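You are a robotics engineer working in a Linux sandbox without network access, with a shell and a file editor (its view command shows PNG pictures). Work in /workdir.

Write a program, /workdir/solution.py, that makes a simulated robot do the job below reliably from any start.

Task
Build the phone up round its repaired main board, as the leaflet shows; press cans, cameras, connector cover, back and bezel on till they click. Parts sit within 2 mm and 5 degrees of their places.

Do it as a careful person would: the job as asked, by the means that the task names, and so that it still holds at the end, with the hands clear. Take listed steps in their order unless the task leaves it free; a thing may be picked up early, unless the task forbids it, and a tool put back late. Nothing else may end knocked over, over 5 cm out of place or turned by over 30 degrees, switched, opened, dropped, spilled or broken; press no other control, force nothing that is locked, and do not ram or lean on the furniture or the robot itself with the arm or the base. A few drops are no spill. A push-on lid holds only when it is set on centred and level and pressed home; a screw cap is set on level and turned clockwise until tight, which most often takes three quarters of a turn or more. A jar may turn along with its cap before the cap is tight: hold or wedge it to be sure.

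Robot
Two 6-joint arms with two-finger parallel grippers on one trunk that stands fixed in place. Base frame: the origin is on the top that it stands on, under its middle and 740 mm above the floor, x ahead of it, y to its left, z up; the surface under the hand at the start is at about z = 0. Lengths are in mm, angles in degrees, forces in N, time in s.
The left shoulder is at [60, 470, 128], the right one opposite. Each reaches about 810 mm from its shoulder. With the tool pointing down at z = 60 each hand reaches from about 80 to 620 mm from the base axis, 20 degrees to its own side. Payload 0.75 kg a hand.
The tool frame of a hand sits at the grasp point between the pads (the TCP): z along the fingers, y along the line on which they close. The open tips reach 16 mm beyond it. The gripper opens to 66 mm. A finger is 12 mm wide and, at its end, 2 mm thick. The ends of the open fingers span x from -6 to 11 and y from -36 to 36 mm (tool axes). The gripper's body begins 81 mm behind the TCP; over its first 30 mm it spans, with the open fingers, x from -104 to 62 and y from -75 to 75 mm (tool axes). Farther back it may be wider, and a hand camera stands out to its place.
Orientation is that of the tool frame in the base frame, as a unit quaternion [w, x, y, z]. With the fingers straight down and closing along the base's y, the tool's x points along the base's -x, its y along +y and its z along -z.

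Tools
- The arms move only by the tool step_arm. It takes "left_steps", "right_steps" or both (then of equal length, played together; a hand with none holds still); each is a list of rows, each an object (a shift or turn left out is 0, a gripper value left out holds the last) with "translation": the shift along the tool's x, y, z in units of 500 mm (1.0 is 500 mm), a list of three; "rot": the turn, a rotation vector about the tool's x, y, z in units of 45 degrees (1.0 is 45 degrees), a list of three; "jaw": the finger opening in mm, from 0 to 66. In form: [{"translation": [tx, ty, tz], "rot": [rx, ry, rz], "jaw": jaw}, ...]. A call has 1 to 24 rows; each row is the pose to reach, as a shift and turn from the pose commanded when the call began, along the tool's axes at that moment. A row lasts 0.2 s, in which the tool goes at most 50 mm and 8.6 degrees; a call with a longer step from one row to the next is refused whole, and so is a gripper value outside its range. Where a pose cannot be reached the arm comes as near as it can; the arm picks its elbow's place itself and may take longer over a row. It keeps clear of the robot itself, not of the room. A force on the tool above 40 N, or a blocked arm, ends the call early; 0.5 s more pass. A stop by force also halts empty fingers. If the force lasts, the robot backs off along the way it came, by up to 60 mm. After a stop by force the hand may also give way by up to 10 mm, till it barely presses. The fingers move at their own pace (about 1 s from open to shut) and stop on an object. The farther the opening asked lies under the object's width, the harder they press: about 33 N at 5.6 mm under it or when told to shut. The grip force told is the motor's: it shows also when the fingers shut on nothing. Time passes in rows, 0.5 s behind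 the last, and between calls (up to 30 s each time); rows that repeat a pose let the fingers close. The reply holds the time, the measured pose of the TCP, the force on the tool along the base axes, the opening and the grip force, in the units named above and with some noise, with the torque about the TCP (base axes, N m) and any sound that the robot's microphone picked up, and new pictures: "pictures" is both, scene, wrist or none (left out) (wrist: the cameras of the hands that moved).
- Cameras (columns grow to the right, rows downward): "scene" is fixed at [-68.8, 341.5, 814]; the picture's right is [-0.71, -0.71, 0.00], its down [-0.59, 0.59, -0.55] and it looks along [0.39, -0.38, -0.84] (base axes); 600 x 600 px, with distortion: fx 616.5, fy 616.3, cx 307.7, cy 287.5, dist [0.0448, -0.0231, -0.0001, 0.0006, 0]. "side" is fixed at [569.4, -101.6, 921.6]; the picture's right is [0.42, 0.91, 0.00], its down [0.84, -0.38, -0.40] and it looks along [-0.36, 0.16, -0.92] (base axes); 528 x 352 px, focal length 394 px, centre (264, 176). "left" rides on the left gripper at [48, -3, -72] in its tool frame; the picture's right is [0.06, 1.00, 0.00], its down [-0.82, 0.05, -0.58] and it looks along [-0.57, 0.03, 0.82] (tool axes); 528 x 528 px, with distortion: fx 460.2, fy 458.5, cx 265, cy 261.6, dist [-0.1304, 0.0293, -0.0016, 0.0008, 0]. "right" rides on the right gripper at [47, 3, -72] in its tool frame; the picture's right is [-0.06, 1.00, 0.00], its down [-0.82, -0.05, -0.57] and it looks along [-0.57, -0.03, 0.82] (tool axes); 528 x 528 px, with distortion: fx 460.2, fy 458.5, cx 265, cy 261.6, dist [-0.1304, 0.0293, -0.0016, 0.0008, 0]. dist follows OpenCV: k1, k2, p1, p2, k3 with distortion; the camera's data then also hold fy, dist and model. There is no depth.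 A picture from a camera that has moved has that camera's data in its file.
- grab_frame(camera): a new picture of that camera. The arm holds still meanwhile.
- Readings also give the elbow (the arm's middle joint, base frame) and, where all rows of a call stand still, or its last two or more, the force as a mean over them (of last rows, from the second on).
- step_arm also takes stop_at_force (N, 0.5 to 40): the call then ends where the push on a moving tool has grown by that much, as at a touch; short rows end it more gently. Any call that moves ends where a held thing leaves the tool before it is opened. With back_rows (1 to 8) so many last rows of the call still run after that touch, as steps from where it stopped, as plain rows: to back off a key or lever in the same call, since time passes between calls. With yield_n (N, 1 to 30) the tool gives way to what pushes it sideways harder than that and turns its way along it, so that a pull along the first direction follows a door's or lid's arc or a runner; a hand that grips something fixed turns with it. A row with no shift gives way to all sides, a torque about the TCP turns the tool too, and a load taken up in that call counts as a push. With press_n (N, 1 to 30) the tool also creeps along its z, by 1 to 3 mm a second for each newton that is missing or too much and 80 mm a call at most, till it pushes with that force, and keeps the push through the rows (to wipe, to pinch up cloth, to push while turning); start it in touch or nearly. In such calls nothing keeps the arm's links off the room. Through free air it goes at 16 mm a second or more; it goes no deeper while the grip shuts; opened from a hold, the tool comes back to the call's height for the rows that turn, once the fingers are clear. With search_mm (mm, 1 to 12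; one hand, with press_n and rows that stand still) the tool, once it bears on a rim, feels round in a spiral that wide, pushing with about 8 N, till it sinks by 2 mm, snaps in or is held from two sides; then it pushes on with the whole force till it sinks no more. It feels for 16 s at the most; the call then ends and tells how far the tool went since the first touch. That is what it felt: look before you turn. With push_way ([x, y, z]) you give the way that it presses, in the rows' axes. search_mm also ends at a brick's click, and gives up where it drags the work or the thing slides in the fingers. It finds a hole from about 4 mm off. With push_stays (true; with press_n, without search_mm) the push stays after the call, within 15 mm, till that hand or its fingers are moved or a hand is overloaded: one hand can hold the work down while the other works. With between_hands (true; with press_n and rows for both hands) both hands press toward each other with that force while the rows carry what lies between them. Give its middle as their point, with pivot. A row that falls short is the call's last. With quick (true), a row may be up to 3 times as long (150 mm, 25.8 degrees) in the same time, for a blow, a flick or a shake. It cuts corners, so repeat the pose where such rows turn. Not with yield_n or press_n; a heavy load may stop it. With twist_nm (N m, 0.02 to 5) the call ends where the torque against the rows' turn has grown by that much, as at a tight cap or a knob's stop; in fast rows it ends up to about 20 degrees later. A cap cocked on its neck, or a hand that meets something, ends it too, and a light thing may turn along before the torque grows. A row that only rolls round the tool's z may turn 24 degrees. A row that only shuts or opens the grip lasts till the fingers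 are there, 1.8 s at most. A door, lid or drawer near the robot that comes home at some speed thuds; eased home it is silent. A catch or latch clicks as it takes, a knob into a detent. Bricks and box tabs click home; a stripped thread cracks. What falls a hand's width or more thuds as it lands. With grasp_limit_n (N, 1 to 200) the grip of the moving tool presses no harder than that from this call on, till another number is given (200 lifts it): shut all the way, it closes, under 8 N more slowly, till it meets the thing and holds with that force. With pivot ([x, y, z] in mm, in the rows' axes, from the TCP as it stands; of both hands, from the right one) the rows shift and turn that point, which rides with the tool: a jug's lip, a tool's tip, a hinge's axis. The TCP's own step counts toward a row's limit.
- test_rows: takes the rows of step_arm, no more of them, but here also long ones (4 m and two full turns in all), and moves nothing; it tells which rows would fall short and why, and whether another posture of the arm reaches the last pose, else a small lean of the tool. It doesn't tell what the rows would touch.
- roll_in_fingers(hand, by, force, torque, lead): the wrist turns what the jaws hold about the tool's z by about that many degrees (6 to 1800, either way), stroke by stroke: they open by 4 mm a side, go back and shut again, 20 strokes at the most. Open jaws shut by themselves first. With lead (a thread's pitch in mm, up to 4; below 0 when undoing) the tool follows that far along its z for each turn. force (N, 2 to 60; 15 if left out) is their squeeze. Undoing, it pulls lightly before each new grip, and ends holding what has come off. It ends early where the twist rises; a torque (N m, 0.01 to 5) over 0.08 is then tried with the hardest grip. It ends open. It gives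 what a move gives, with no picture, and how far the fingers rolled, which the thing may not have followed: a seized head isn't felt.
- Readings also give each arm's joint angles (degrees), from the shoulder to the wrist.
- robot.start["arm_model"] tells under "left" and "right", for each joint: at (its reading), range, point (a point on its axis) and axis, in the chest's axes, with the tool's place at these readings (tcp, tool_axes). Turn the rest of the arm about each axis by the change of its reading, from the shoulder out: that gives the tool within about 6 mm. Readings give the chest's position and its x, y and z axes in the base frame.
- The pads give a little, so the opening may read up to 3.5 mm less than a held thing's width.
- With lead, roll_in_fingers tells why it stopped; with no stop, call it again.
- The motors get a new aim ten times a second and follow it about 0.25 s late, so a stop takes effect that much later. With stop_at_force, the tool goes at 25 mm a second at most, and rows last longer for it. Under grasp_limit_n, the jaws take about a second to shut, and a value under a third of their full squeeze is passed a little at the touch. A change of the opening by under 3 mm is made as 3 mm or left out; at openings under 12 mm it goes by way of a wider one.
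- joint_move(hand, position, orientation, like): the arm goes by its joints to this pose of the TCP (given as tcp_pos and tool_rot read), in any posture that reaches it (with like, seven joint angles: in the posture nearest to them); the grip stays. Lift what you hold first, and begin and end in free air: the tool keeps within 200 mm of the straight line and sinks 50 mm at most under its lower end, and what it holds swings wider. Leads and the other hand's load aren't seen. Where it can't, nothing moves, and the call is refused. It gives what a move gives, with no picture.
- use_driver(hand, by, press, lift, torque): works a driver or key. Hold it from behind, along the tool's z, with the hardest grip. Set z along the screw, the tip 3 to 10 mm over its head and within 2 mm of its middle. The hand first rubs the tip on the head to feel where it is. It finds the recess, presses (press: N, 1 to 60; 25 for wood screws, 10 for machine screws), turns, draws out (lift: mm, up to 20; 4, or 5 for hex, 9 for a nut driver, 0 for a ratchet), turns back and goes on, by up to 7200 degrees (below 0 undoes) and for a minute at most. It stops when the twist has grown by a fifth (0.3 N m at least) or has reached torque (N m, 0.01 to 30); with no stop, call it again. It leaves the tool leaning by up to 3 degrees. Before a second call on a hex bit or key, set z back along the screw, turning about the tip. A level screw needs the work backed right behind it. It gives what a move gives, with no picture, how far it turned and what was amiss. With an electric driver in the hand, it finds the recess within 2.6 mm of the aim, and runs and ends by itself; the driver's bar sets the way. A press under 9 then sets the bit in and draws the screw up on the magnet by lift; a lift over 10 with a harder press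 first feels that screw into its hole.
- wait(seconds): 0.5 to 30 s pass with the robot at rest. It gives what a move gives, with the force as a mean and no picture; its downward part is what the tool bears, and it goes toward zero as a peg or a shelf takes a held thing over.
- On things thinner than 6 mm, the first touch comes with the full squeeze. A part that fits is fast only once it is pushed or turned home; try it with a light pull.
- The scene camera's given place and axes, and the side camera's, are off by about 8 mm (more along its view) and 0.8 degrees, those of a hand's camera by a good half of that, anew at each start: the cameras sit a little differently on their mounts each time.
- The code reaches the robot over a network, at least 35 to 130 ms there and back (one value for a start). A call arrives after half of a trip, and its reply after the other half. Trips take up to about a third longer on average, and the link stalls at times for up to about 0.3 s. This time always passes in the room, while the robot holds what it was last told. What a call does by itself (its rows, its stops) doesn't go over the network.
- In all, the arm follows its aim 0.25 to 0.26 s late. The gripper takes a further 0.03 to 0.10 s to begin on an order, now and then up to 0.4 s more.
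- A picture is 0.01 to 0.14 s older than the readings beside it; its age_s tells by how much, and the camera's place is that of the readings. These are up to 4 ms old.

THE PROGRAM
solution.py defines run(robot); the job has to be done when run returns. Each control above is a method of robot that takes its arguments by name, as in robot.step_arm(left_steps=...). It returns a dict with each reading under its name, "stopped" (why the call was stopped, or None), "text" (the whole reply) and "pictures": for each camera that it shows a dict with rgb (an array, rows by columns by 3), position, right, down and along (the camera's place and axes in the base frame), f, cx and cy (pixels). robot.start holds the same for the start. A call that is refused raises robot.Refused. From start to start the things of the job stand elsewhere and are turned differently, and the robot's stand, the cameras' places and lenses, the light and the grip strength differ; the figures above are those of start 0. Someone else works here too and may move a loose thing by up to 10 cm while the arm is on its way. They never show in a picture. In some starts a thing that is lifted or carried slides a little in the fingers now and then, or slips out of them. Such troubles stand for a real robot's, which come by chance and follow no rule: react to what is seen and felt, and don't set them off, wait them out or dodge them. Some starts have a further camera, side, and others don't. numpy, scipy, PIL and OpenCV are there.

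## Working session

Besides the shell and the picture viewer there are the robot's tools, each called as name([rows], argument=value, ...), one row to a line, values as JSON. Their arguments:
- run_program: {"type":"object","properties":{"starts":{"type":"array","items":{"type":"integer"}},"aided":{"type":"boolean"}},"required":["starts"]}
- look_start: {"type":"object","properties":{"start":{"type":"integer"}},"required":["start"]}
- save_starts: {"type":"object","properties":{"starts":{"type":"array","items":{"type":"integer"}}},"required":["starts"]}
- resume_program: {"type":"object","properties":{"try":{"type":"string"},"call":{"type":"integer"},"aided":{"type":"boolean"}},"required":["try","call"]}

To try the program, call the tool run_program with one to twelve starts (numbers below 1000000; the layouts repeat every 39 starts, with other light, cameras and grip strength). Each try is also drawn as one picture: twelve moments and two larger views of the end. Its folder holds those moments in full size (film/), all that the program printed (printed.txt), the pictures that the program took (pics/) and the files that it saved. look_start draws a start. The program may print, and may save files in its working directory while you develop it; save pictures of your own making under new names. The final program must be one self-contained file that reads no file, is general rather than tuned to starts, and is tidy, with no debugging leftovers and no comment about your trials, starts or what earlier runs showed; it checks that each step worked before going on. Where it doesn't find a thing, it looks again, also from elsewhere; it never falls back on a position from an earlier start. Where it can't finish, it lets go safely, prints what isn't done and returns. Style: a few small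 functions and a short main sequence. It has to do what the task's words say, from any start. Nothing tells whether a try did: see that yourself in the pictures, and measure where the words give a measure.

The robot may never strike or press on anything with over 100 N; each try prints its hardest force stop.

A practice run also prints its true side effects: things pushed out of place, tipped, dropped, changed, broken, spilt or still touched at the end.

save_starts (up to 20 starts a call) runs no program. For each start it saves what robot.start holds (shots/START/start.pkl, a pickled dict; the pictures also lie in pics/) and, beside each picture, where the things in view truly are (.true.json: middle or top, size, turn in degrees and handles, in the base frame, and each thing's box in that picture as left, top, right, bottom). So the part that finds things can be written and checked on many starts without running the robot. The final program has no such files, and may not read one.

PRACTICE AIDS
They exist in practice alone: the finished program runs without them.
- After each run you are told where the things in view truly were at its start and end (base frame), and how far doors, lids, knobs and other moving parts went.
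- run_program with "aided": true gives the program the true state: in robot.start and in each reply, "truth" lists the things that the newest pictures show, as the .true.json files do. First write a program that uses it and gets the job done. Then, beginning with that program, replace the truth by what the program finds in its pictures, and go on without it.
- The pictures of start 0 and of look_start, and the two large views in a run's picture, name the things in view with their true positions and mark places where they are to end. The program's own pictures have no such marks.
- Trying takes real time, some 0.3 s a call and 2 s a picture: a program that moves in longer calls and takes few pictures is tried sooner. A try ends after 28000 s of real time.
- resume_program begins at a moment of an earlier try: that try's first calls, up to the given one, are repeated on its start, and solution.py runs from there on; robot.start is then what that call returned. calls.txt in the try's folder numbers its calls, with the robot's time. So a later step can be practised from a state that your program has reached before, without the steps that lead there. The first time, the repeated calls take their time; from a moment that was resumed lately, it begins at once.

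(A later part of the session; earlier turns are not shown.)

run_program(starts=[0,3,7,20,23,30,33,36], aided=true)

```text
start 0: the program ran to its end; ended at 202 s after 136 calls; force stops 1, the hardest at 40 N; side effects: none; picture: runs/047_start0/film.png
truly, at the start (base frame, mm): repaired main board middle [275.0, 220.0, 16.0], turned -103.0 degrees; phone earpiece middle [374.0, 113.0, 15.0], turned -103.0 degrees; coin motor middle [258.0, 142.0, 15.0], turned -103.0 degrees; loudspeaker box middle [447.0, 187.0, 16.0], turned -103.0 degrees; small charging board middle [432.0, 119.0, 15.0], turned -103.0 degrees; flat phone battery middle [218.0, -147.0, 15.0], turned -110.0 degrees; charging coil plate middle [293.0, -174.0, 13.0], turned -110.0 degrees; sim card carrier middle [377.0, -191.0, 15.0], turned -110.0 degrees; large shield can middle [341.0, 216.0, 14.0], turned -103.0 degrees; small shield can middle [331.0, 172.0, 14.0], turned -103.0 degrees; connector cover middle [321.0, 125.0, 14.0], turned -103.0 degrees; large camera middle [395.0, 204.0, 15.0], turned -103.0 degrees; small camera middle [385.0, 160.0, 15.0], turned -103.0 degrees; teal phone back middle [233.0, -253.0, 14.0], turned -110.0 degrees; camera bezel middle [358.0, -261.0, 14.0], turned -110.0 degrees; open phone frame middle [358.0, 0.0, 27.0], turned -90.0 degrees
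truly, at the end (base frame, mm): repaired main board middle [275.0, 220.0, 16.0], turned -103.0 degrees; phone earpiece middle [374.0, 113.0, 15.0], turned -103.0 degrees; coin motor middle [258.0, 142.0, 15.0], turned -103.0 degrees; loudspeaker box middle [447.0, 187.0, 16.0], turned -103.0 degrees; small charging board middle [432.0, 119.0, 15.0], turned -103.0 degrees; flat phone battery middle [218.0, -147.0, 15.0], turned -110.0 degrees; charging coil plate middle [293.0, -174.0, 13.0], turned -110.0 degrees; sim card carrier middle [377.0, -191.0, 15.0], turned -110.0 degrees; large shield can middle [341.0, 216.0, 14.0], turned -103.0 degrees; small shield can middle [331.0, 172.0, 14.0], turned -103.0 degrees; connector cover middle [321.0, 125.0, 14.0], turned -103.0 degrees; large camera middle [395.0, 204.0, 15.0], turned -103.0 degrees; small camera middle [385.0, 160.0, 15.0], turned -103.0 degrees; teal phone back middle [358.0, 0.0, 32.0], turned -90.0 degrees; camera bezel middle [358.0, -261.0, 14.0], turned -110.0 degrees; small heat pad middle [275.0, -503.0, 10.0], turned -90.0 degrees
BAD placed back on frame [-1.11 -1.22  0.71 -0.09  0.06  0.45]
SET back [ 1.01  1.36  0.    0.    0.   -6.31] [-0.22  0.27  0.91 -0.09  0.07 -5.86] [([358.0, 0.0, 33.0], -96.0, 0)]
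square back right [-0.22  0.27  0.91 -0.09  0.07 -5.86] -> [ 0.14 -0.24  0.96 -0.    0.07 -0.07] t=113-147 [([358.0, -1.0, 33.0], -90.0, 0)]
back: stopped in row 4 (right hand): the force on the tool passed its limit at 40 N (the readings are from after the stop)
DONE back t=197 [([358.0, 0.0, 32.0], -90.0, 0)]
The phone is built up.

start 3: the program ran to its end; ended at 176 s after 112 calls; force stops 0; side effects: none; picture: runs/047_start3/film.png
truly, at the start (base frame, mm): repaired main board middle [154.0, 217.0, 16.0], turned -116.0 degrees; phone earpiece middle [225.0, 89.0, 15.0], turned -116.0 degrees; coin motor middle [119.0, 145.0, 15.0], turned -116.0 degrees; loudspeaker box middle [313.0, 144.0, 16.0], turned -116.0 degrees; small charging board middle [282.0, 81.0, 15.0], turned -116.0 degrees; flat phone battery middle [246.0, -191.0, 15.0], turned -106.0 degrees; charging coil plate middle [322.0, -214.0, 13.0], turned -106.0 degrees; sim card carrier middle [407.0, -226.0, 15.0], turned -106.0 degrees; large shield can middle [217.0, 197.0, 14.0], turned -116.0 degrees; small shield can middle [197.0, 157.0, 14.0], turned -116.0 degrees; connector cover middle [176.0, 114.0, 14.0], turned -116.0 degrees; large camera middle [266.0, 173.0, 15.0], turned -116.0 degrees; small camera middle [246.0, 132.0, 15.0], turned -116.0 degrees; teal phone back middle [267.0, -296.0, 14.0], turned -106.0 degrees; camera bezel middle [392.0, -296.0, 14.0], turned -106.0 degrees; open phone frame middle [308.0, -50.0, 27.0], turned -90.0 degrees
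truly, at the end (base frame, mm): repaired main board middle [154.0, 217.0, 16.0], turned -116.0 degrees; phone earpiece middle [225.0, 89.0, 15.0], turned -116.0 degrees; coin motor middle [119.0, 145.0, 15.0], turned -116.0 degrees; loudspeaker box middle [313.0, 144.0, 16.0], turned -116.0 degrees; small charging board middle [282.0, 81.0, 15.0], turned -116.0 degrees; flat phone battery middle [246.0, -191.0, 15.0], turned -106.0 degrees; charging coil plate middle [322.0, -214.0, 13.0], turned -106.0 degrees; sim card carrier middle [407.0, -226.0, 15.0], turned -106.0 degrees; large shield can middle [217.0, 197.0, 14.0], turned -116.0 degrees; small shield can middle [197.0, 157.0, 14.0], turned -116.0 degrees; connector cover middle [176.0, 114.0, 14.0], turned -116.0 degrees; large camera middle [266.0, 173.0, 15.0], turned -116.0 degrees; small camera middle [246.0, 132.0, 15.0], turned -116.0 degrees; teal phone back middle [308.0, -50.0, 32.0], turned -90.0 degrees; camera bezel middle [392.0, -296.0, 14.0], turned -106.0 degrees; wide parts board middle [308.0, -262.0, 7.0], turned -106.0 degrees
BAD placed back on frame [-1.63 -0.93  0.8   0.14  0.31  0.13]
SET back [1.57 1.14 0.   0.   0.   1.21] [-0.04  0.18  1.    0.13  0.31  1.34] [([308.0, -50.0, 33.0], -89.0, 0)]
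square back right [-0.04  0.18  1.    0.13  0.31  1.34] -> [ 0.01  0.74  0.78  0.07  0.06 -0.19] t=96-135 [([308.0, -50.0, 33.0], -90.0, 0)]
DONE back t=172 [([308.0, -50.0, 32.0], -90.0, 0)]
The phone is built up.

start 7: the program ran to its end; ended at 245 s after 161 calls; force stops 1, the hardest at 40 N; side effects: none; picture: runs/047_start7/film.png
truly, at the start (base frame, mm): repaired main board middle [219.0, 160.0, 16.0], turned -95.0 degrees; phone earpiece middle [331.0, 68.0, 15.0], turned -95.0 degrees; loudspeaker box middle [393.0, 151.0, 16.0], turned -95.0 degrees; small charging board middle [388.0, 81.0, 15.0], turned -95.0 degrees; flat phone battery middle [216.0, -193.0, 15.0], turned -102.0 degrees; charging coil plate middle [295.0, -209.0, 13.0], turned -102.0 degrees; sim card carrier middle [380.0, -215.0, 15.0], turned -102.0 degrees; large shield can middle [284.0, 165.0, 14.0], turned -95.0 degrees; small shield can middle [281.0, 120.0, 14.0], turned -95.0 degrees; connector cover middle [277.0, 72.0, 14.0], turned -95.0 degrees; large camera middle [339.0, 160.0, 15.0], turned -95.0 degrees; small camera middle [335.0, 115.0, 15.0], turned -95.0 degrees; teal phone back middle [246.0, -296.0, 14.0], turned -102.0 degrees; camera bezel middle [370.0, -287.0, 14.0], turned -102.0 degrees; open phone frame middle [358.0, -50.0, 27.0], turned -90.0 degrees; small parts board middle [300.0, 118.0, 7.0], turned -95.0 degrees
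truly, at the end (base frame, mm): repaired main board middle [219.0, 160.0, 16.0], turned -95.0 degrees; phone earpiece middle [331.0, 68.0, 15.0], turned -95.0 degrees; coin motor middle [212.0, 80.0, 15.0], turned -95.0 degrees; loudspeaker box middle [393.0, 151.0, 16.0], turned -95.0 degrees; small charging board middle [388.0, 81.0, 15.0], turned -95.0 degrees; flat phone battery middle [216.0, -193.0, 15.0], turned -102.0 degrees; charging coil plate middle [295.0, -209.0, 13.0], turned -102.0 degrees; sim card carrier middle [380.0, -215.0, 15.0], turned -102.0 degrees; large shield can middle [284.0, 165.0, 14.0], turned -95.0 degrees; small shield can middle [281.0, 120.0, 14.0], turned -95.0 degrees; connector cover middle [277.0, 72.0, 14.0], turned -95.0 degrees; large camera middle [339.0, 160.0, 15.0], turned -95.0 degrees; small camera middle [335.0, 115.0, 15.0], turned -95.0 degrees; teal phone back middle [358.0, -50.0, 32.0], turned -90.0 degrees; camera bezel middle [370.0, -287.0, 14.0], turned -102.0 degrees; wide parts board middle [284.0, -258.0, 7.0], turned -102.0 degrees
BAD placed back on frame [ 1.39  1.53  0.77  0.26  0.41 -0.17]
SET back [-1.4  -1.32  0.    0.    0.   -7.5 ] [ 0.17  0.02  0.97  0.28  0.39 -7.67] [([358.0, -50.0, 33.0], -98.0, 0)]
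square back right [ 0.17  0.02  0.97  0.28  0.39 -7.67] -> [-0.04 -0.52  0.85  0.22  0.25 -0.74] t=110-144 [([357.0, -50.0, 33.0], -91.0, 0)]
back: stopped in row 3 (right hand): the force on the tool passed its limit at 40 N (the readings are from after the stop)
confirm back True [357. -49.  32.] -> [357.7 -49.1  31.5] tilt 0 t=199
DONE back t=240 [([358.0, -50.0, 32.0], -90.0, 0)]
The phone is built up.

start 20: the program ran to its end; ended at 194 s after 131 calls; force stops 0; side effects: none; picture: runs/047_start20/film.png
truly, at the start (base frame, mm): repaired main board middle [200.0, 190.0, 16.0], turned -75.0 degrees; phone earpiece middle [337.0, 140.0, 15.0], turned -75.0 degrees; coin motor middle [221.0, 113.0, 15.0], turned -75.0 degrees; loudspeaker box middle [368.0, 239.0, 16.0], turned -75.0 degrees; small charging board middle [386.0, 172.0, 15.0], turned -75.0 degrees; flat phone battery middle [235.0, -222.0, 15.0], turned -57.0 degrees; charging coil plate middle [302.0, -178.0, 13.0], turned -57.0 degrees; sim card carrier middle [367.0, -122.0, 15.0], turned -57.0 degrees; large shield can middle [261.0, 216.0, 14.0], turned -75.0 degrees; small shield can middle [272.0, 173.0, 14.0], turned -75.0 degrees; connector cover middle [284.0, 126.0, 14.0], turned -75.0 degrees; large camera middle [314.0, 230.0, 15.0], turned -75.0 degrees; small camera middle [325.0, 187.0, 15.0], turned -75.0 degrees; teal phone back middle [328.0, -274.0, 14.0], turned -57.0 degrees; camera bezel middle [410.0, -180.0, 14.0], turned -57.0 degrees; open phone frame middle [358.0, 0.0, 27.0], turned -90.0 degrees
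truly, at the end (base frame, mm): repaired main board middle [200.0, 190.0, 16.0], turned -75.0 degrees; phone earpiece middle [337.0, 140.0, 15.0], turned -75.0 degrees; coin motor middle [221.0, 113.0, 15.0], turned -75.0 degrees; loudspeaker box middle [368.0, 239.0, 16.0], turned -75.0 degrees; small charging board middle [386.0, 172.0, 15.0], turned -75.0 degrees; flat phone battery middle [235.0, -222.0, 15.0], turned -57.0 degrees; charging coil plate middle [302.0, -178.0, 13.0], turned -57.0 degrees; sim card carrier middle [367.0, -122.0, 15.0], turned -57.0 degrees; large shield can middle [261.0, 216.0, 14.0], turned -75.0 degrees; small shield can middle [272.0, 173.0, 14.0], turned -75.0 degrees; connector cover middle [284.0, 126.0, 14.0], turned -75.0 degrees; large camera middle [314.0, 230.0, 15.0], turned -75.0 degrees; small camera middle [325.0, 187.0, 15.0], turned -75.0 degrees; teal phone back middle [358.0, 0.0, 32.0], turned -90.0 degrees; camera bezel middle [410.0, -180.0, 14.0], turned -57.0 degrees; small heat pad middle [275.0, -503.0, 10.0], turned -90.0 degrees
BAD placed back on frame [ 0.08 -0.06  0.82  0.05  0.17 -0.12]
SET back [-0.29  0.05  0.    0.    0.    3.92] [-0.2  -0.01  1.02  0.04  0.17  3.8 ] [([358.0, 0.0, 33.0], -86.0, 0)]
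square back right [-0.2  -0.01  1.02  0.04  0.17  3.8 ] -> [-0.19  0.48  0.9   0.09  0.21  0.04] t=105-140 [([358.0, 0.0, 33.0], -90.0, 0)]
DONE back t=189 [([358.0, 0.0, 32.0], -90.0, 0)]
The phone is built up.

start 23: the program ran to its end; ended at 251 s after 164 calls; force stops 0; side effects: none; picture: runs/047_start23/film.png
truly, at the start (base frame, mm): repaired main board middle [169.0, 204.0, 16.0], turned -108.0 degrees; phone earpiece middle [258.0, 88.0, 15.0], turned -108.0 degrees; coin motor middle [145.0, 127.0, 15.0], turned -108.0 degrees; loudspeaker box middle [338.0, 155.0, 16.0], turned -108.0 degrees; small charging board middle [316.0, 88.0, 15.0], turned -108.0 degrees; flat phone battery middle [259.0, -178.0, 15.0], turned -93.0 degrees; charging coil plate middle [339.0, -182.0, 13.0], turned -93.0 degrees; sim card carrier middle [424.0, -174.0, 15.0], turned -93.0 degrees; large shield can middle [234.0, 193.0, 14.0], turned -108.0 degrees; small shield can middle [221.0, 150.0, 14.0], turned -108.0 degrees; connector cover middle [206.0, 105.0, 14.0], turned -108.0 degrees; large camera middle [287.0, 176.0, 15.0], turned -108.0 degrees; small camera middle [273.0, 133.0, 15.0], turned -108.0 degrees; teal phone back middle [305.0, -275.0, 14.0], turned -93.0 degrees; camera bezel middle [426.0, -246.0, 14.0], turned -93.0 degrees; open phone frame middle [358.0, -50.0, 27.0], turned -90.0 degrees
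truly, at the end (base frame, mm): repaired main board middle [169.0, 204.0, 16.0], turned -108.0 degrees; phone earpiece middle [258.0, 88.0, 15.0], turned -108.0 degrees; coin motor middle [145.0, 127.0, 15.0], turned -108.0 degrees; loudspeaker box middle [338.0, 155.0, 16.0], turned -108.0 degrees; small charging board middle [316.0, 88.0, 15.0], turned -108.0 degrees; flat phone battery middle [259.0, -178.0, 15.0], turned -93.0 degrees; charging coil plate middle [339.0, -182.0, 13.0], turned -93.0 degrees; sim card carrier middle [424.0, -174.0, 15.0], turned -93.0 degrees; large shield can middle [234.0, 193.0, 14.0], turned -108.0 degrees; small shield can middle [221.0, 150.0, 14.0], turned -108.0 degrees; connector cover middle [206.0, 105.0, 14.0], turned -108.0 degrees; large camera middle [287.0, 176.0, 15.0], turned -108.0 degrees; small camera middle [273.0, 133.0, 15.0], turned -108.0 degrees; teal phone back middle [358.0, -50.0, 32.0], turned -90.0 degrees; camera bezel middle [426.0, -246.0, 14.0], turned -93.0 degrees; wide parts board middle [337.0, -232.0, 7.0], turned -93.0 degrees
BAD placed back on frame [ 0.    0.15  0.7   0.2   0.11 -0.02]
SET back [-0.36 -0.29  0.    0.    0.    2.33] [-0.36 -0.14  0.9   0.19  0.11  2.32] [([358.0, -50.0, 33.0], -88.0, 0)]
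regrip back 29.0 [-1.57  1.55  3.99]
regrip back 59.4 [-0.22  0.64  0.18]
back: the back is not where it should be
confirm back True [365. -53.  32.] -> [363.7 -51.   31.5] tilt 0 t=208
DONE back t=246 [([358.0, -50.0, 32.0], -90.0, 0)]
The phone is built up.

start 30: the program ran to its end; ended at 187 s after 127 calls; force stops 0; side effects: none; picture: runs/047_start30/film.png
truly, at the start (base frame, mm): repaired main board middle [180.0, 172.0, 16.0], turned -90.0 degrees; phone earpiece middle [299.0, 88.0, 15.0], turned -90.0 degrees; coin motor middle [179.0, 92.0, 15.0], turned -90.0 degrees; loudspeaker box middle [355.0, 176.0, 16.0], turned -90.0 degrees; small charging board middle [354.0, 106.0, 15.0], turned -90.0 degrees; flat phone battery middle [126.0, -196.0, 15.0], turned -86.0 degrees; charging coil plate middle [206.0, -190.0, 13.0], turned -86.0 degrees; sim card carrier middle [290.0, -172.0, 15.0], turned -86.0 degrees; large shield can middle [245.0, 182.0, 14.0], turned -90.0 degrees; small shield can middle [245.0, 137.0, 14.0], turned -90.0 degrees; connector cover middle [244.0, 89.0, 14.0], turned -90.0 degrees; large camera middle [300.0, 181.0, 15.0], turned -90.0 degrees; small camera middle [300.0, 136.0, 15.0], turned -90.0 degrees; teal phone back middle [183.0, -287.0, 14.0], turned -86.0 degrees; camera bezel middle [300.0, -243.0, 14.0], turned -86.0 degrees; open phone frame middle [308.0, -50.0, 27.0], turned -90.0 degrees
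truly, at the end (base frame, mm): repaired main board middle [180.0, 172.0, 16.0], turned -90.0 degrees; phone earpiece middle [299.0, 88.0, 15.0], turned -90.0 degrees; coin motor middle [179.0, 92.0, 15.0], turned -90.0 degrees; loudspeaker box middle [355.0, 176.0, 16.0], turned -90.0 degrees; small charging board middle [354.0, 106.0, 15.0], turned -90.0 degrees; flat phone battery middle [126.0, -196.0, 15.0], turned -86.0 degrees; charging coil plate middle [206.0, -190.0, 13.0], turned -86.0 degrees; sim card carrier middle [290.0, -172.0, 15.0], turned -86.0 degrees; large shield can middle [245.0, 182.0, 14.0], turned -90.0 degrees; small shield can middle [245.0, 137.0, 14.0], turned -90.0 degrees; connector cover middle [244.0, 89.0, 14.0], turned -90.0 degrees; large camera middle [300.0, 181.0, 15.0], turned -90.0 degrees; small camera middle [300.0, 136.0, 15.0], turned -90.0 degrees; teal phone back middle [308.0, -50.0, 32.0], turned -91.0 degrees; camera bezel middle [300.0, -243.0, 14.0], turned -86.0 degrees; wide parts board middle [210.0, -240.0, 7.0], turned -86.0 degrees
BAD placed back on frame [-0.23  0.22  0.87  0.01  0.14  0.04]
SET back [-0.02 -0.21  0.    0.    0.   -2.51] [-0.24  0.02  1.07  0.01  0.14 -2.47] [([308.0, -50.0, 33.0], -93.0, 0)]
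square back right [-0.24  0.02  1.07  0.01  0.14 -2.47] -> [ 0.26 -0.29  0.88  0.12  0.12 -0.54] t=107-139 [([308.0, -51.0, 33.0], -91.0, 0)]
DONE back t=183 [([308.0, -50.0, 32.0], -91.0, 0)]
The phone is built up.

start 33: the program ran to its end; ended at 179 s after 118 calls; force stops 1, the hardest at 40 N; side effects: none; picture: runs/047_start33/film.png
truly, at the start (base frame, mm): repaired main board middle [238.0, 225.0, 16.0], turned -91.0 degrees; phone earpiece middle [356.0, 139.0, 15.0], turned -91.0 degrees; coin motor middle [236.0, 145.0, 15.0], turned -91.0 degrees; loudspeaker box middle [413.0, 226.0, 16.0], turned -91.0 degrees; small charging board middle [412.0, 156.0, 15.0], turned -91.0 degrees; flat phone battery middle [230.0, -108.0, 15.0], turned -115.0 degrees; charging coil plate middle [302.0, -142.0, 13.0], turned -115.0 degrees; sim card carrier middle [384.0, -168.0, 15.0], turned -115.0 degrees; large shield can middle [304.0, 233.0, 14.0], turned -91.0 degrees; small shield can middle [303.0, 188.0, 14.0], turned -91.0 degrees; connector cover middle [301.0, 140.0, 14.0], turned -91.0 degrees; large camera middle [359.0, 232.0, 15.0], turned -91.0 degrees; small camera middle [358.0, 187.0, 15.0], turned -91.0 degrees; teal phone back middle [234.0, -215.0, 14.0], turned -115.0 degrees; camera bezel middle [358.0, -235.0, 14.0], turned -115.0 degrees; open phone frame middle [358.0, 0.0, 27.0], turned -90.0 degrees
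truly, at the end (base frame, mm): repaired main board middle [238.0, 225.0, 16.0], turned -91.0 degrees; phone earpiece middle [356.0, 139.0, 15.0], turned -91.0 degrees; coin motor middle [236.0, 145.0, 15.0], turned -91.0 degrees; loudspeaker box middle [413.0, 226.0, 16.0], turned -91.0 degrees; small charging board middle [412.0, 156.0, 15.0], turned -91.0 degrees; flat phone battery middle [230.0, -108.0, 15.0], turned -115.0 degrees; charging coil plate middle [302.0, -142.0, 13.0], turned -115.0 degrees; sim card carrier middle [384.0, -168.0, 15.0], turned -115.0 degrees; large shield can middle [304.0, 233.0, 14.0], turned -91.0 degrees; small shield can middle [303.0, 188.0, 14.0], turned -91.0 degrees; connector cover middle [301.0, 140.0, 14.0], turned -91.0 degrees; large camera middle [359.0, 232.0, 15.0], turned -91.0 degrees; small camera middle [358.0, 187.0, 15.0], turned -91.0 degrees; teal phone back middle [358.0, 0.0, 32.0], turned -90.0 degrees; camera bezel middle [358.0, -235.0, 14.0], turned -115.0 degrees; small heat pad middle [275.0, -503.0, 10.0], turned -90.0 degrees
BAD placed back on frame [ 0.96 -0.71  0.76  0.1  -0.17 -0.  ]
SET back [-0.79  0.61  0.    0.    0.   -1.69] [ 0.15 -0.13  0.96  0.1  -0.17 -1.69] [([358.0, 0.0, 33.0], -92.0, 0)]
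square back right [ 0.15 -0.13  0.96  0.1  -0.17 -1.69] -> [ 0.21 -0.47  0.88  0.09 -0.01 -0.21] t=95-130 [([358.0, -1.0, 33.0], -90.0, 0)]
back: stopped in row 4 (right hand): the force on the tool passed its limit at 40 N (the readings are from after the stop)
DONE back t=174 [([358.0, 0.0, 32.0], -90.0, 0)]
The phone is built up.

start 36: the program ran to its end; ended at 216 s after 148 calls; force stops 0; side effects: none; picture: runs/047_start36/film.png
truly, at the start (base frame, mm): repaired main board middle [268.0, 154.0, 16.0], turned -95.0 degrees; phone earpiece middle [380.0, 60.0, 15.0], turned -95.0 degrees; coin motor middle [261.0, 74.0, 15.0], turned -95.0 degrees; loudspeaker box middle [443.0, 143.0, 16.0], turned -95.0 degrees; small charging board middle [437.0, 73.0, 15.0], turned -95.0 degrees; flat phone battery middle [282.0, -199.0, 15.0], turned -110.0 degrees; charging coil plate middle [357.0, -226.0, 13.0], turned -110.0 degrees; sim card carrier middle [441.0, -244.0, 15.0], turned -110.0 degrees; large shield can middle [334.0, 158.0, 14.0], turned -95.0 degrees; small shield can middle [330.0, 113.0, 14.0], turned -95.0 degrees; connector cover middle [325.0, 65.0, 14.0], turned -95.0 degrees; large camera middle [389.0, 153.0, 15.0], turned -95.0 degrees; small camera middle [385.0, 108.0, 15.0], turned -95.0 degrees; teal phone back middle [296.0, -306.0, 14.0], turned -110.0 degrees; camera bezel middle [421.0, -313.0, 14.0], turned -110.0 degrees; open phone frame middle [358.0, -50.0, 27.0], turned -90.0 degrees
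truly, at the end (base frame, mm): repaired main board middle [268.0, 154.0, 16.0], turned -95.0 degrees; phone earpiece middle [380.0, 60.0, 15.0], turned -95.0 degrees; coin motor middle [261.0, 74.0, 15.0], turned -95.0 degrees; loudspeaker box middle [443.0, 143.0, 16.0], turned -95.0 degrees; small charging board middle [437.0, 73.0, 15.0], turned -95.0 degrees; flat phone battery middle [282.0, -199.0, 15.0], turned -110.0 degrees; charging coil plate middle [357.0, -226.0, 13.0], turned -110.0 degrees; sim card carrier middle [441.0, -244.0, 15.0], turned -110.0 degrees; large shield can middle [334.0, 158.0, 14.0], turned -95.0 degrees; small shield can middle [330.0, 113.0, 14.0], turned -95.0 degrees; connector cover middle [325.0, 65.0, 14.0], turned -95.0 degrees; large camera middle [389.0, 153.0, 15.0], turned -95.0 degrees; small camera middle [385.0, 108.0, 15.0], turned -95.0 degrees; teal phone back middle [358.0, -50.0, 32.0], turned -90.0 degrees; camera bezel middle [421.0, -313.0, 14.0], turned -110.0 degrees; wide parts board middle [340.0, -273.0, 7.0], turned -110.0 degrees
regrip back 59.8 [-0.01  0.25 -0.22]
BAD placed back on frame [-0.23  0.93  0.93  0.08  0.23 -0.09]
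SET back [ 0.16 -0.77  0.    0.    0.   -2.58] [-0.02  0.17  1.13  0.08  0.22 -2.67] [([358.0, -50.0, 33.0], -93.0, 0)]
square back right [-0.02  0.17  1.13  0.08  0.22 -2.67] -> [-0.19 -0.59  0.91  0.18  0.1  -0.33] t=134-162 [([357.0, -50.0, 33.0], -90.0, 0)]
DONE back t=211 [([358.0, -50.0, 32.0], -90.0, 0)]
The phone is built up.
```

```bash
cd /workdir && cp -r src src_v6 && ls && wc -l src/* && cat mk.sh && cat dev/e26.py
```

```text
__pycache__
dev
mk.sh
pics
runs
shots
solution.py
src
src_v1
src_v2
src_v3
src_v4
src_v5
src_v6
src_v6pre
start0
   23 src/00_head.py
  116 src/10_geom.py
  261 src/30_vision.py
   74 src/35_models.py
   51 src/40_kin.py
  231 src/50_arm.py
  168 src/60_bench.py
  101 src/65_find.py
  350 src/70_parts.py
  121 src/80_main.py
 1496 total
#!/bin/bash
cd /workdir; cat src/[0-8]*.py dev/log.py dev/$1.py > solution.py; python3 -m py_compile solution.py && echo built
run=quiet(run)
```

```bash
cd /workdir && cat src/00_head.py src/10_geom.py src/30_vision.py
```

```text
"""Builds the phone up part by part, with the hand cameras guiding every pick and every placing."""
import re
from contextlib import contextmanager, suppress
from dataclasses import dataclass
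from itertools import product

import cv2
import numpy as np
from numpy.linalg import inv, norm, solve
from scipy import fft
from scipy.linalg import block_diag
from scipy.optimize import linprog
from scipy.spatial.transform import Rotation


class Trouble(Exception):
    """A step did not work."""


class Hopeless(Exception):
    """Trying again will not help."""


# ---------------------------------------------------------------- geometry (mm, degrees)


def turn(axis, degrees):
    return cv2.Rodrigues(np.radians(degrees) * np.eye(3)["xyz".index(axis)])[0]


def pose(xyz=(0, 0, 0), rot=np.eye(3)):
    T = np.eye(4)
    T[:3, :3], T[:3, 3] = rot, xyz
    return T


def flat(x=0, y=0, z=0, yaw=0):
    return pose((x, y, z), turn("z", yaw))


def twist(v):
    """The pose of a shift and a rotation vector."""
    return pose(v[:3], cv2.Rodrigues(np.radians(v[3:]))[0])


def untwist(T):
    return np.r_[T[:3, 3], Rotation.from_matrix(T[:3, :3]).as_rotvec(degrees=True)]


def adjoint(T):
    """Turns a small twist of frame T into the same twist in T's parent."""
    A = block_diag(T[:3, :3], T[:3, :3])
    A[:3, 3:] = np.radians(np.cross(T[:3, 3], T[:3, :3].T).T)
    return A


def carry(T, points):
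    return np.asarray(points) @ T[:3, :3].T + T[:3, 3]


def unit(v):
    return v / (norm(v, axis=-1, keepdims=True) + 1e-9)


def yaw_of(T):
    return np.degrees(np.arctan2(T[1, 0], T[0, 0]))


def tilt_of(T):
    return np.degrees(np.arccos(min(T[2, 2], 1)))


def level(T):
    """This pose, laid flat on the table."""
    return flat(*T[:2, 3], 0, yaw_of(T))


class World:
    """A tree of frames, with a Kalman filter over the errors of all their poses."""

    def __init__(self):
        self.parent, self.nominal, self.error, self.slot = {}, {}, {}, {}
        self.cov = np.zeros((0, 0))

    def put(self, name, parent, T, spread):
        if name not in self.slot:
            self.slot[name] = slice(len(self.cov), len(self.cov) + 6)
            self.cov = np.pad(self.cov, (0, 6))
        self.parent[name], self.nominal[name], self.error[name] = parent, T, np.eye(4)
        self.cov[self.slot[name]] = self.cov[:, self.slot[name]] = 0
        self.loosen(name, spread)

    def move(self, name, parent, spread):
        """Hang a frame on another parent, where it is now."""
        change = np.eye(len(self.cov))
        change[self.slot[name]] = self.lever(name, parent)
        self.cov = change @ self.cov @ change.T
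        self.nominal[name], self.error[name], self.parent[name] = self.at(name, parent), np.eye(4), parent
        self.loosen(name, spread)

    def loosen(self, name, spread):
        self.cov[self.slot[name], self.slot[name]] += np.diag(np.square(spread))

    def chain(self, name):
        """Each frame from the root down to this one, with its pose in the base frame."""
        if name is None:
            return [(None, np.eye(4))]
        above = self.chain(self.parent[name])
        return above + [(name, above[-1][1] @ self.nominal[name] @ self.error[name])]

    def at(self, name, within=None):
        return inv(self.chain(within)[-1][1]) @ self.chain(name)[-1][1]

    def lever(self, name, within):
        """How the errors of all frames twist one frame as seen from another."""
        H, back = np.zeros((6, len(self.cov))), inv(self.at(name))
        for end, sign in (name, 1), (within, -1):
            for frame, T in self.chain(end)[1:]:
                H[:, self.slot[frame]] += sign * adjoint(back @ T)
        return H

    def doubt(self, name, within):
        H = self.lever(name, within)
        return H @ self.cov @ H.T + 1e-6 * np.eye(6)

    def correct(self, name, within, fit):
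        """Take in where a picture showed one frame within another."""
        total = np.zeros(len(self.cov))
        for _ in range(3):
            H, miss = self.lever(name, within), untwist(inv(fit.pose) @ self.at(name, within))
            gain = self.cov @ H.T @ inv(np.eye(6) + fit.information @ H @ self.cov @ H.T)
            step = gain @ (fit.pull - fit.information @ (miss - H @ total)) - total
            total += step
            for frame, slot in self.slot.items():
                self.error[frame] = self.error[frame] @ twist(step[slot])
        self.cov -= gain @ fit.information @ H @ self.cov
        self.cov = (self.cov + self.cov.T) / 2


# ---------------------------------------------------------------- seeing

EDGE_NOISE = 1.2  # pixels
PLAN_CELL = 3


def outline(x, y, w, h, r, spacing):
    """Points round a rounded rectangle, and the outward normals there."""
    points, normals = [], []
    for k, (u, v) in enumerate([(1, 1), (-1, 1), (-1, -1), (1, -1)]):
        corner = np.array([u * (w / 2 - r), v * (h / 2 - r)])
        n = int(np.ceil(r * 1.57 / spacing))
        a = np.pi / 2 * (k + (np.arange(n) + .5) / max(n, 1))
        arc = np.c_[np.cos(a), np.sin(a)]
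        out = np.array([(0, 1), (-1, 0), (0, -1), (1, 0)][k])
        length = (h if k % 2 else w) - 2 * r
        n = int(round(length / spacing))
        along = np.outer((np.arange(n) + .5) / max(n, 1) * length, (-out[1], out[0]))
        points += [corner + r * arc, corner + r * out + along]
        normals += [arc, np.tile(out, (n, 1))]
    return np.vstack(points) + (x, y), np.vstack(normals)


class Body:
    """A rigid thing as a height map of rounded rectangles, each painted over the ones before."""
    CELL = .1

    def __init__(self, bottom, shapes):
        self.bottom, self.shapes = bottom, shapes
        self.tops = np.array([-np.inf] + [s[5] for s in shapes])
        self.colours = np.array([(0, 0, 0)] + [s[6] for s in shapes], float)
        self.metal = np.array([False] + [s[6] in METALS for s in shapes])
        self.flank = np.array([1] + [np.nan if s[6] == TIN else .8 for s in shapes])  # tin sides mirror the ground
        self.half = np.max([np.abs(s[:2]) + np.array(s[2:4]) / 2 for s in shapes], 0) + 1
        self.map = np.zeros((2 * self.half / self.CELL).astype(int)[::-1], np.uint8)
        for k, shape in enumerate(shapes, 1):
            rim = (outline(*shape[:5], self.CELL)[0] + self.half) / self.CELL
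            cv2.fillConvexPoly(self.map, rim.astype(np.int32), k)
        self.levels = np.unique(np.r_[self.tops[1:], np.arange(bottom, self.tops.max(), .3)])[::-1]
        self.points, self.tangents = map(np.vstack, zip(*map(self.edges, range(len(shapes)))))

    def at(self, xy):
        cell = ((xy + self.half) / self.CELL).astype(int)
        return self.map[cell[..., 1].clip(0, len(self.map) - 1), cell[..., 0].clip(0, self.map.shape[1] - 1)]

    def edges(self, k):
        """Points on the upper and lower edges of one shape, with the edges' directions."""
        shape = self.shapes[k]
        size = max(shape[2:4])
        xy, out = outline(*shape[:5], np.clip(size / 40, min(size / 8, .7), 3))
        inner, outer = self.at(xy - .2 * out), self.at(xy + .2 * out)
        high = np.maximum(self.tops[inner], self.tops[outer])
        low = np.minimum(self.tops[inner], self.tops[outer]).clip(self.bottom)
        own = (inner == k + 1) & (outer <= k)
        step = own & (high - low > .3)
        tangent = np.c_[-out[:, 1], out[:, 0], 0 * high]
        return np.r_[np.c_[xy, high][own], np.c_[xy, low][step]], np.r_[tangent[own], tangent[step]]

    def cast(self, T, rays, gleam):
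        """Depth and colour where the camera's rays meet this body, whose pose in the camera is T."""
        eye, rays = inv(T)[:3, 3], rays @ T[:3, :3]
        depth, colour = np.full(len(rays), np.inf), np.zeros((len(rays), 3))
        t = (self.levels - eye[2]) / np.minimum(rays[:, 2:], -1e-3)
        ends = eye[:2] + t[:, [0, -1], None] * rays[:, None, :2]
        near = np.flatnonzero(((ends.min(1) < self.half) & (ends.max(1) > -self.half)).all(1) & (t[:, 0] > 0))
        shape = self.at(eye[:2] + t[near, :, None] * rays[near, None, :2])
        inside = self.tops[shape] >= self.levels
        hit = np.flatnonzero(inside.any(1))
        level = inside[hit].argmax(1)
        shape = shape[hit, level]
        shade = np.where(self.tops[shape] > self.levels[level], self.flank[shape], np.where(self.metal[shape], gleam, 1))
        depth[near[hit]], colour[near[hit]] = t[near[hit], level], self.colours[shape] * shade[:, None]
        return depth, colour.clip(0, 250)


class View:
    """One picture. A scene is a list of bodies, each with its pose in the camera."""

    def __init__(self, picture):
        self.rgb = cv2.GaussianBlur(picture["rgb"].astype(np.float32), (0, 0), .7)
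        self.f = np.array([picture["f"], picture.get("fy", picture["f"])])
        self.centre = np.array([picture["cx"], picture["cy"]])
        self.dist = picture.get("dist", np.zeros(5))
        axes = np.array([picture["right"], picture["down"], picture["along"]]).T
        self.given = pose(picture["position"], Rotation.from_matrix(axes).as_matrix())
        self.clear = np.zeros(self.rgb.shape[:2], np.uint8)
        self.clear[4:-4, 4:-4] = 1

    def pixels(self, points):
        k1, k2, p1, p2, k3 = self.dist
        x, y = np.moveaxis(points[..., :2] / np.maximum(points[..., 2:], 1e-3), -1, 0).clip(-1.2, 1.2)
        r = x * x + y * y
        radial = 1 + r * (k1 + r * (k2 + r * k3))
        return np.stack([x * radial + 2 * p1 * x * y + p2 * (r + 2 * x * x),
                         y * radial + 2 * p2 * x * y + p1 * (r + 2 * y * y)], -1) * self.f + self.centre

    def sample(self, uv, blur=0):
        image = cv2.GaussianBlur(self.rgb, (0, 0), blur) if blur else self.rgb
        return cv2.remap(image, uv.astype(np.float32), None, cv2.INTER_LINEAR)

    def shows(self, uv):
        return self.clear[uv[..., 1].clip(0, len(self.clear) - 1).astype(int),
                          uv[..., 0].clip(0, self.clear.shape[1] - 1).astype(int)] > 0

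    def edges(self, body, T, scene, gleam):
        """The edge points of a body that should show in a scene, with the change of colour at each."""
        points, tangents = carry(T, body.points), body.tangents @ T[:3, :3].T
        shown = self.shows(self.pixels(points))
        points, aside = points[shown], self.aside(points[shown], tangents[shown])
        rays = np.r_[points + 1.3 * aside, points - 1.3 * aside] / np.tile(points[:, 2:], (2, 1))
        depth, colour = np.full(len(rays), np.inf), np.tile(np.array(TABLE, float), (len(rays), 1))
        for other, P in scene:
            d, c = other.cast(P, rays, gleam)
            colour[d < depth], depth = c[d < depth], np.minimum(d, depth)
        ahead, behind = colour.reshape(2, -1, 3)
        contrast = norm(unit(ahead) - unit(behind), axis=1) + np.abs(np.log(ahead.sum(1) / behind.sum(1)))
        good = (norm(ahead - behind, axis=1) > 22) & (contrast > .25)
        good &= np.abs(depth.reshape(2, -1).min(0) - points[:, 2]) < 1 + points[:, 2] / 150
        return Edges(self, T, points[good], aside[good], (ahead - behind)[good])

    def aside(self, points, tangents):
        """A step of one pixel across each edge."""
        return unit(np.cross(points, tangents)) * points[:, 2:] / self.f[0]

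    def spot(self, camera, pattern, middle, reach):
        """Poses at which a pattern may lie flat within reach of a point, each with its score."""
        filled = np.where(self.clear[..., None], self.rgb, np.median(self.rgb[::4, ::4], (0, 1))).astype(np.float32)
        filled = tints(cv2.GaussianBlur(filled, (0, 0), .4 * PLAN_CELL * self.f[0] / norm(camera[:3, 3] - middle)))
        spread, finds = int(reach / PLAN_CELL), []
        grid = lattice(np.array(pattern.shape[1::-1]) + 2 * spread, PLAN_CELL)
        for yaw in np.arange(-180, 180, 5):
            uv = self.pixels(carry(np.float32(inv(camera) @ flat(*middle, yaw)), grid))
            plan = cv2.remap(filled, np.float32(uv), None, cv2.INTER_LINEAR, borderMode=cv2.BORDER_REPLICATE)
            _, best, _, cell = cv2.minMaxLoc(cv2.matchTemplate(plan, pattern, cv2.TM_CCOEFF_NORMED))
            finds.append((best, flat(*middle, yaw) @ flat(*(np.array(cell) - spread) * PLAN_CELL)))
        return [b for a, b, c in zip(finds[-1:] + finds, finds, finds[1:] + finds) if b[0] >= max(a[0], c[0])]


def ranked(scored):
    return sorted(scored, key=lambda pair: -pair[0])


def best_of(scored):
    return ranked(scored)[0][1]


def tints(rgb):
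    """Brightness and two colour differences, which a change of light shifts but hardly stretches."""
    return np.log(rgb + 15) @ np.float32([[.1, .1, .1], [-1, 1, 0], [-.5, -.5, 1]]).T


def lattice(size, scale):
    x, y = ((np.arange(n) - (n - 1) / 2) * scale for n in size)
    return np.float32(np.dstack([*np.meshgrid(x, y), np.zeros(size[::-1])]))


def plan_of(things):
    """Bodies at their poses on the table, seen from straight above; the first is the largest."""
    size = (2 * (things[0][0].half + 5) / PLAN_CELL).astype(int)
    grid = lattice(3 * size, PLAN_CELL / 3)
    image = np.tile(np.float32(TABLE), (*grid.shape[:2], 1))
    for body, T in things:
        shape = body.at(carry(inv(T), grid)[..., :2])
        image[shape > 0] = body.colours[shape[shape > 0]]
    return tints(cv2.resize(cv2.GaussianBlur(image, (0, 0), 1.5), size, interpolation=cv2.INTER_AREA))


class Edges:
    """Edge points of one thing, in its own frame, to be matched to a picture."""

    def __init__(self, view, T, points, aside, change):
        self.view, self.change = view, change
        self.points, self.aside = carry(inv(T), points), aside @ T[:3, :3]

    def project(self, T):
        """Places and normals in the picture, and how a twist of pose T shifts each edge along its normal."""
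        def pixels(P):
            return self.view.pixels(carry(P, self.points))
        uv = pixels(T)
        normals = unit(self.view.pixels(carry(T, self.points + self.aside)) - uv)
        return uv, normals, np.stack([((pixels(T @ twist(e / 100)) - uv) * normals).sum(1) * 100
                                      for e in np.eye(6)], 1)

    def offsets(self, uv, normals, reach):
        """How far along its normal each edge truly lies, and a weight for that."""
        line = uv[:, None] + np.arange(-reach - 1, reach + 1.1, .5)[:, None] * normals[:, None]
        value = (self.view.sample(line) * unit(self.change)[:, None]).sum(2)
        slope = (value[:, 2:] - value[:, :-2]) * self.view.shows(line[:, 1:-1])
        steps = np.arange(-reach, reach + .1, .5)
        before, middle, after = slope[:, :-2], slope[:, 1:-1], slope[:, 2:]
        peaks = np.where((middle > before) & (middle >= after) & (before * after != 0), middle, 0)
        best = (np.sqrt(peaks.clip(0)) * np.exp(-(steps / reach) ** 2 / 2)).argmax(1)
        a, b, c, peak = (x[np.arange(len(uv)), best] for x in (before, middle, after, peaks))
        fine = .25 * (a - c) / np.minimum(a - 2 * b + c, -1e-6)
        return steps[best] + fine.clip(-.3, .3), ((peak - 2) / 6).clip(0, 1)

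    def scores(self, T, moves, blur):
        """For each twist of pose T, how well the colours on both sides of the edges match."""
        some = np.linspace(0, len(self.points) - 1, min(len(self.points), 150)).astype(int)
        points, aside, change = self.points[some], self.aside[some] * blur, self.change[some]
        turned = T[:3, :3] @ Rotation.from_rotvec(moves[:, 3:], degrees=True).as_matrix()
        uv = self.view.pixels(np.float32(np.r_[points + aside, points - aside]) @ np.float32(turned).mT
                              + np.float32(carry(T, moves[:, None, :3])))
        ahead, behind = np.split(self.view.sample(uv, blur / 2), 2, axis=1)
        along = ((ahead - behind) * unit(change)).sum(2)
        across = norm(ahead - behind - along[..., None] * unit(change), axis=2)
        seen = np.logical_and(*np.split(self.view.shows(uv), 2, axis=1))
        return (np.tanh(2 * (along - across * (along > 0)) / norm(change, axis=1).clip(40)) * seen).mean(1)

    def search(self, T, doubt):
        """Coarse to fine, the twists of pose T that are worth refining."""
        random, J = np.random.default_rng(0), self.project(T)[2]
        scatter = np.sqrt(((J @ doubt) * J).sum(1).mean())
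        if scatter < 1.2:
            return []

        def draw(cov, count):
            return random.normal(size=(count, 6)) @ np.linalg.cholesky(cov).T
        blur = np.clip(scatter / 3, 1.5, 7)
        moves = 1.3 * draw(doubt, int(np.clip(30 * scatter ** 2, 200, 3000)))
        for _ in range(2 if scatter < 4 else 5):
            odds = self.scores(T, moves, blur) - .002 * ((moves @ inv(doubt)) * moves).sum(1)
            best = moves[np.argsort(-odds)[:16]]
            near = inv(inv(doubt) + 6 * J.T @ J / len(J) / blur ** 2)
            moves, blur = np.r_[best, np.repeat(best, 20, 0) + draw(near, 320)], max(1.5, blur * .7)
        return best[[0, 3, 9]]

    def align(self, T, doubt, move, reaches):
        """Refine a twist of pose T by least squares."""
        prior = inv(doubt)
        for reach in reaches:
            uv, normals, J = self.project(T @ twist(move))
            (offset, weight), step = self.offsets(uv, normals, reach), np.zeros(6)
            noise = EDGE_NOISE ** 2 * max(1, len(uv) / 150)
            for _ in range(4):
                miss = offset - J @ step
                w = weight / (1 + (4 * miss / reach) ** 2) ** 2 / noise
                information = J.T @ (J * w[:, None])
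                step = solve(information + prior, J.T @ (w * offset) - prior @ move)
            move = move + step
        met = (weight > .1) * np.exp(-(miss / 1.2) ** 2)
        share = met.sum() / max(self.view.shows(uv).sum(), .6 * len(uv))
        return Fit(T @ twist(move), share, move, information, prior @ move)

    def fit(self, T, doubt):
        if len(self.points) < 12:
            return Fit(T, np.nan)
        fits = [self.align(T, doubt, move, (4, 3, 2)) for move in (np.zeros(6), *self.search(T, doubt))]
        best = max(fits, key=lambda fit: fit.share - .002 * fit.move @ fit.pull)
        return self.align(T, doubt, best.move, (2, 2))


@dataclass
class Fit:
    """A pose in a picture, the share of edges that met there, and how firmly and which way they pull on it."""
    pose: np.ndarray
    share: float
    move: np.ndarray = None
    information: np.ndarray = None
    pull: np.ndarray = None
```

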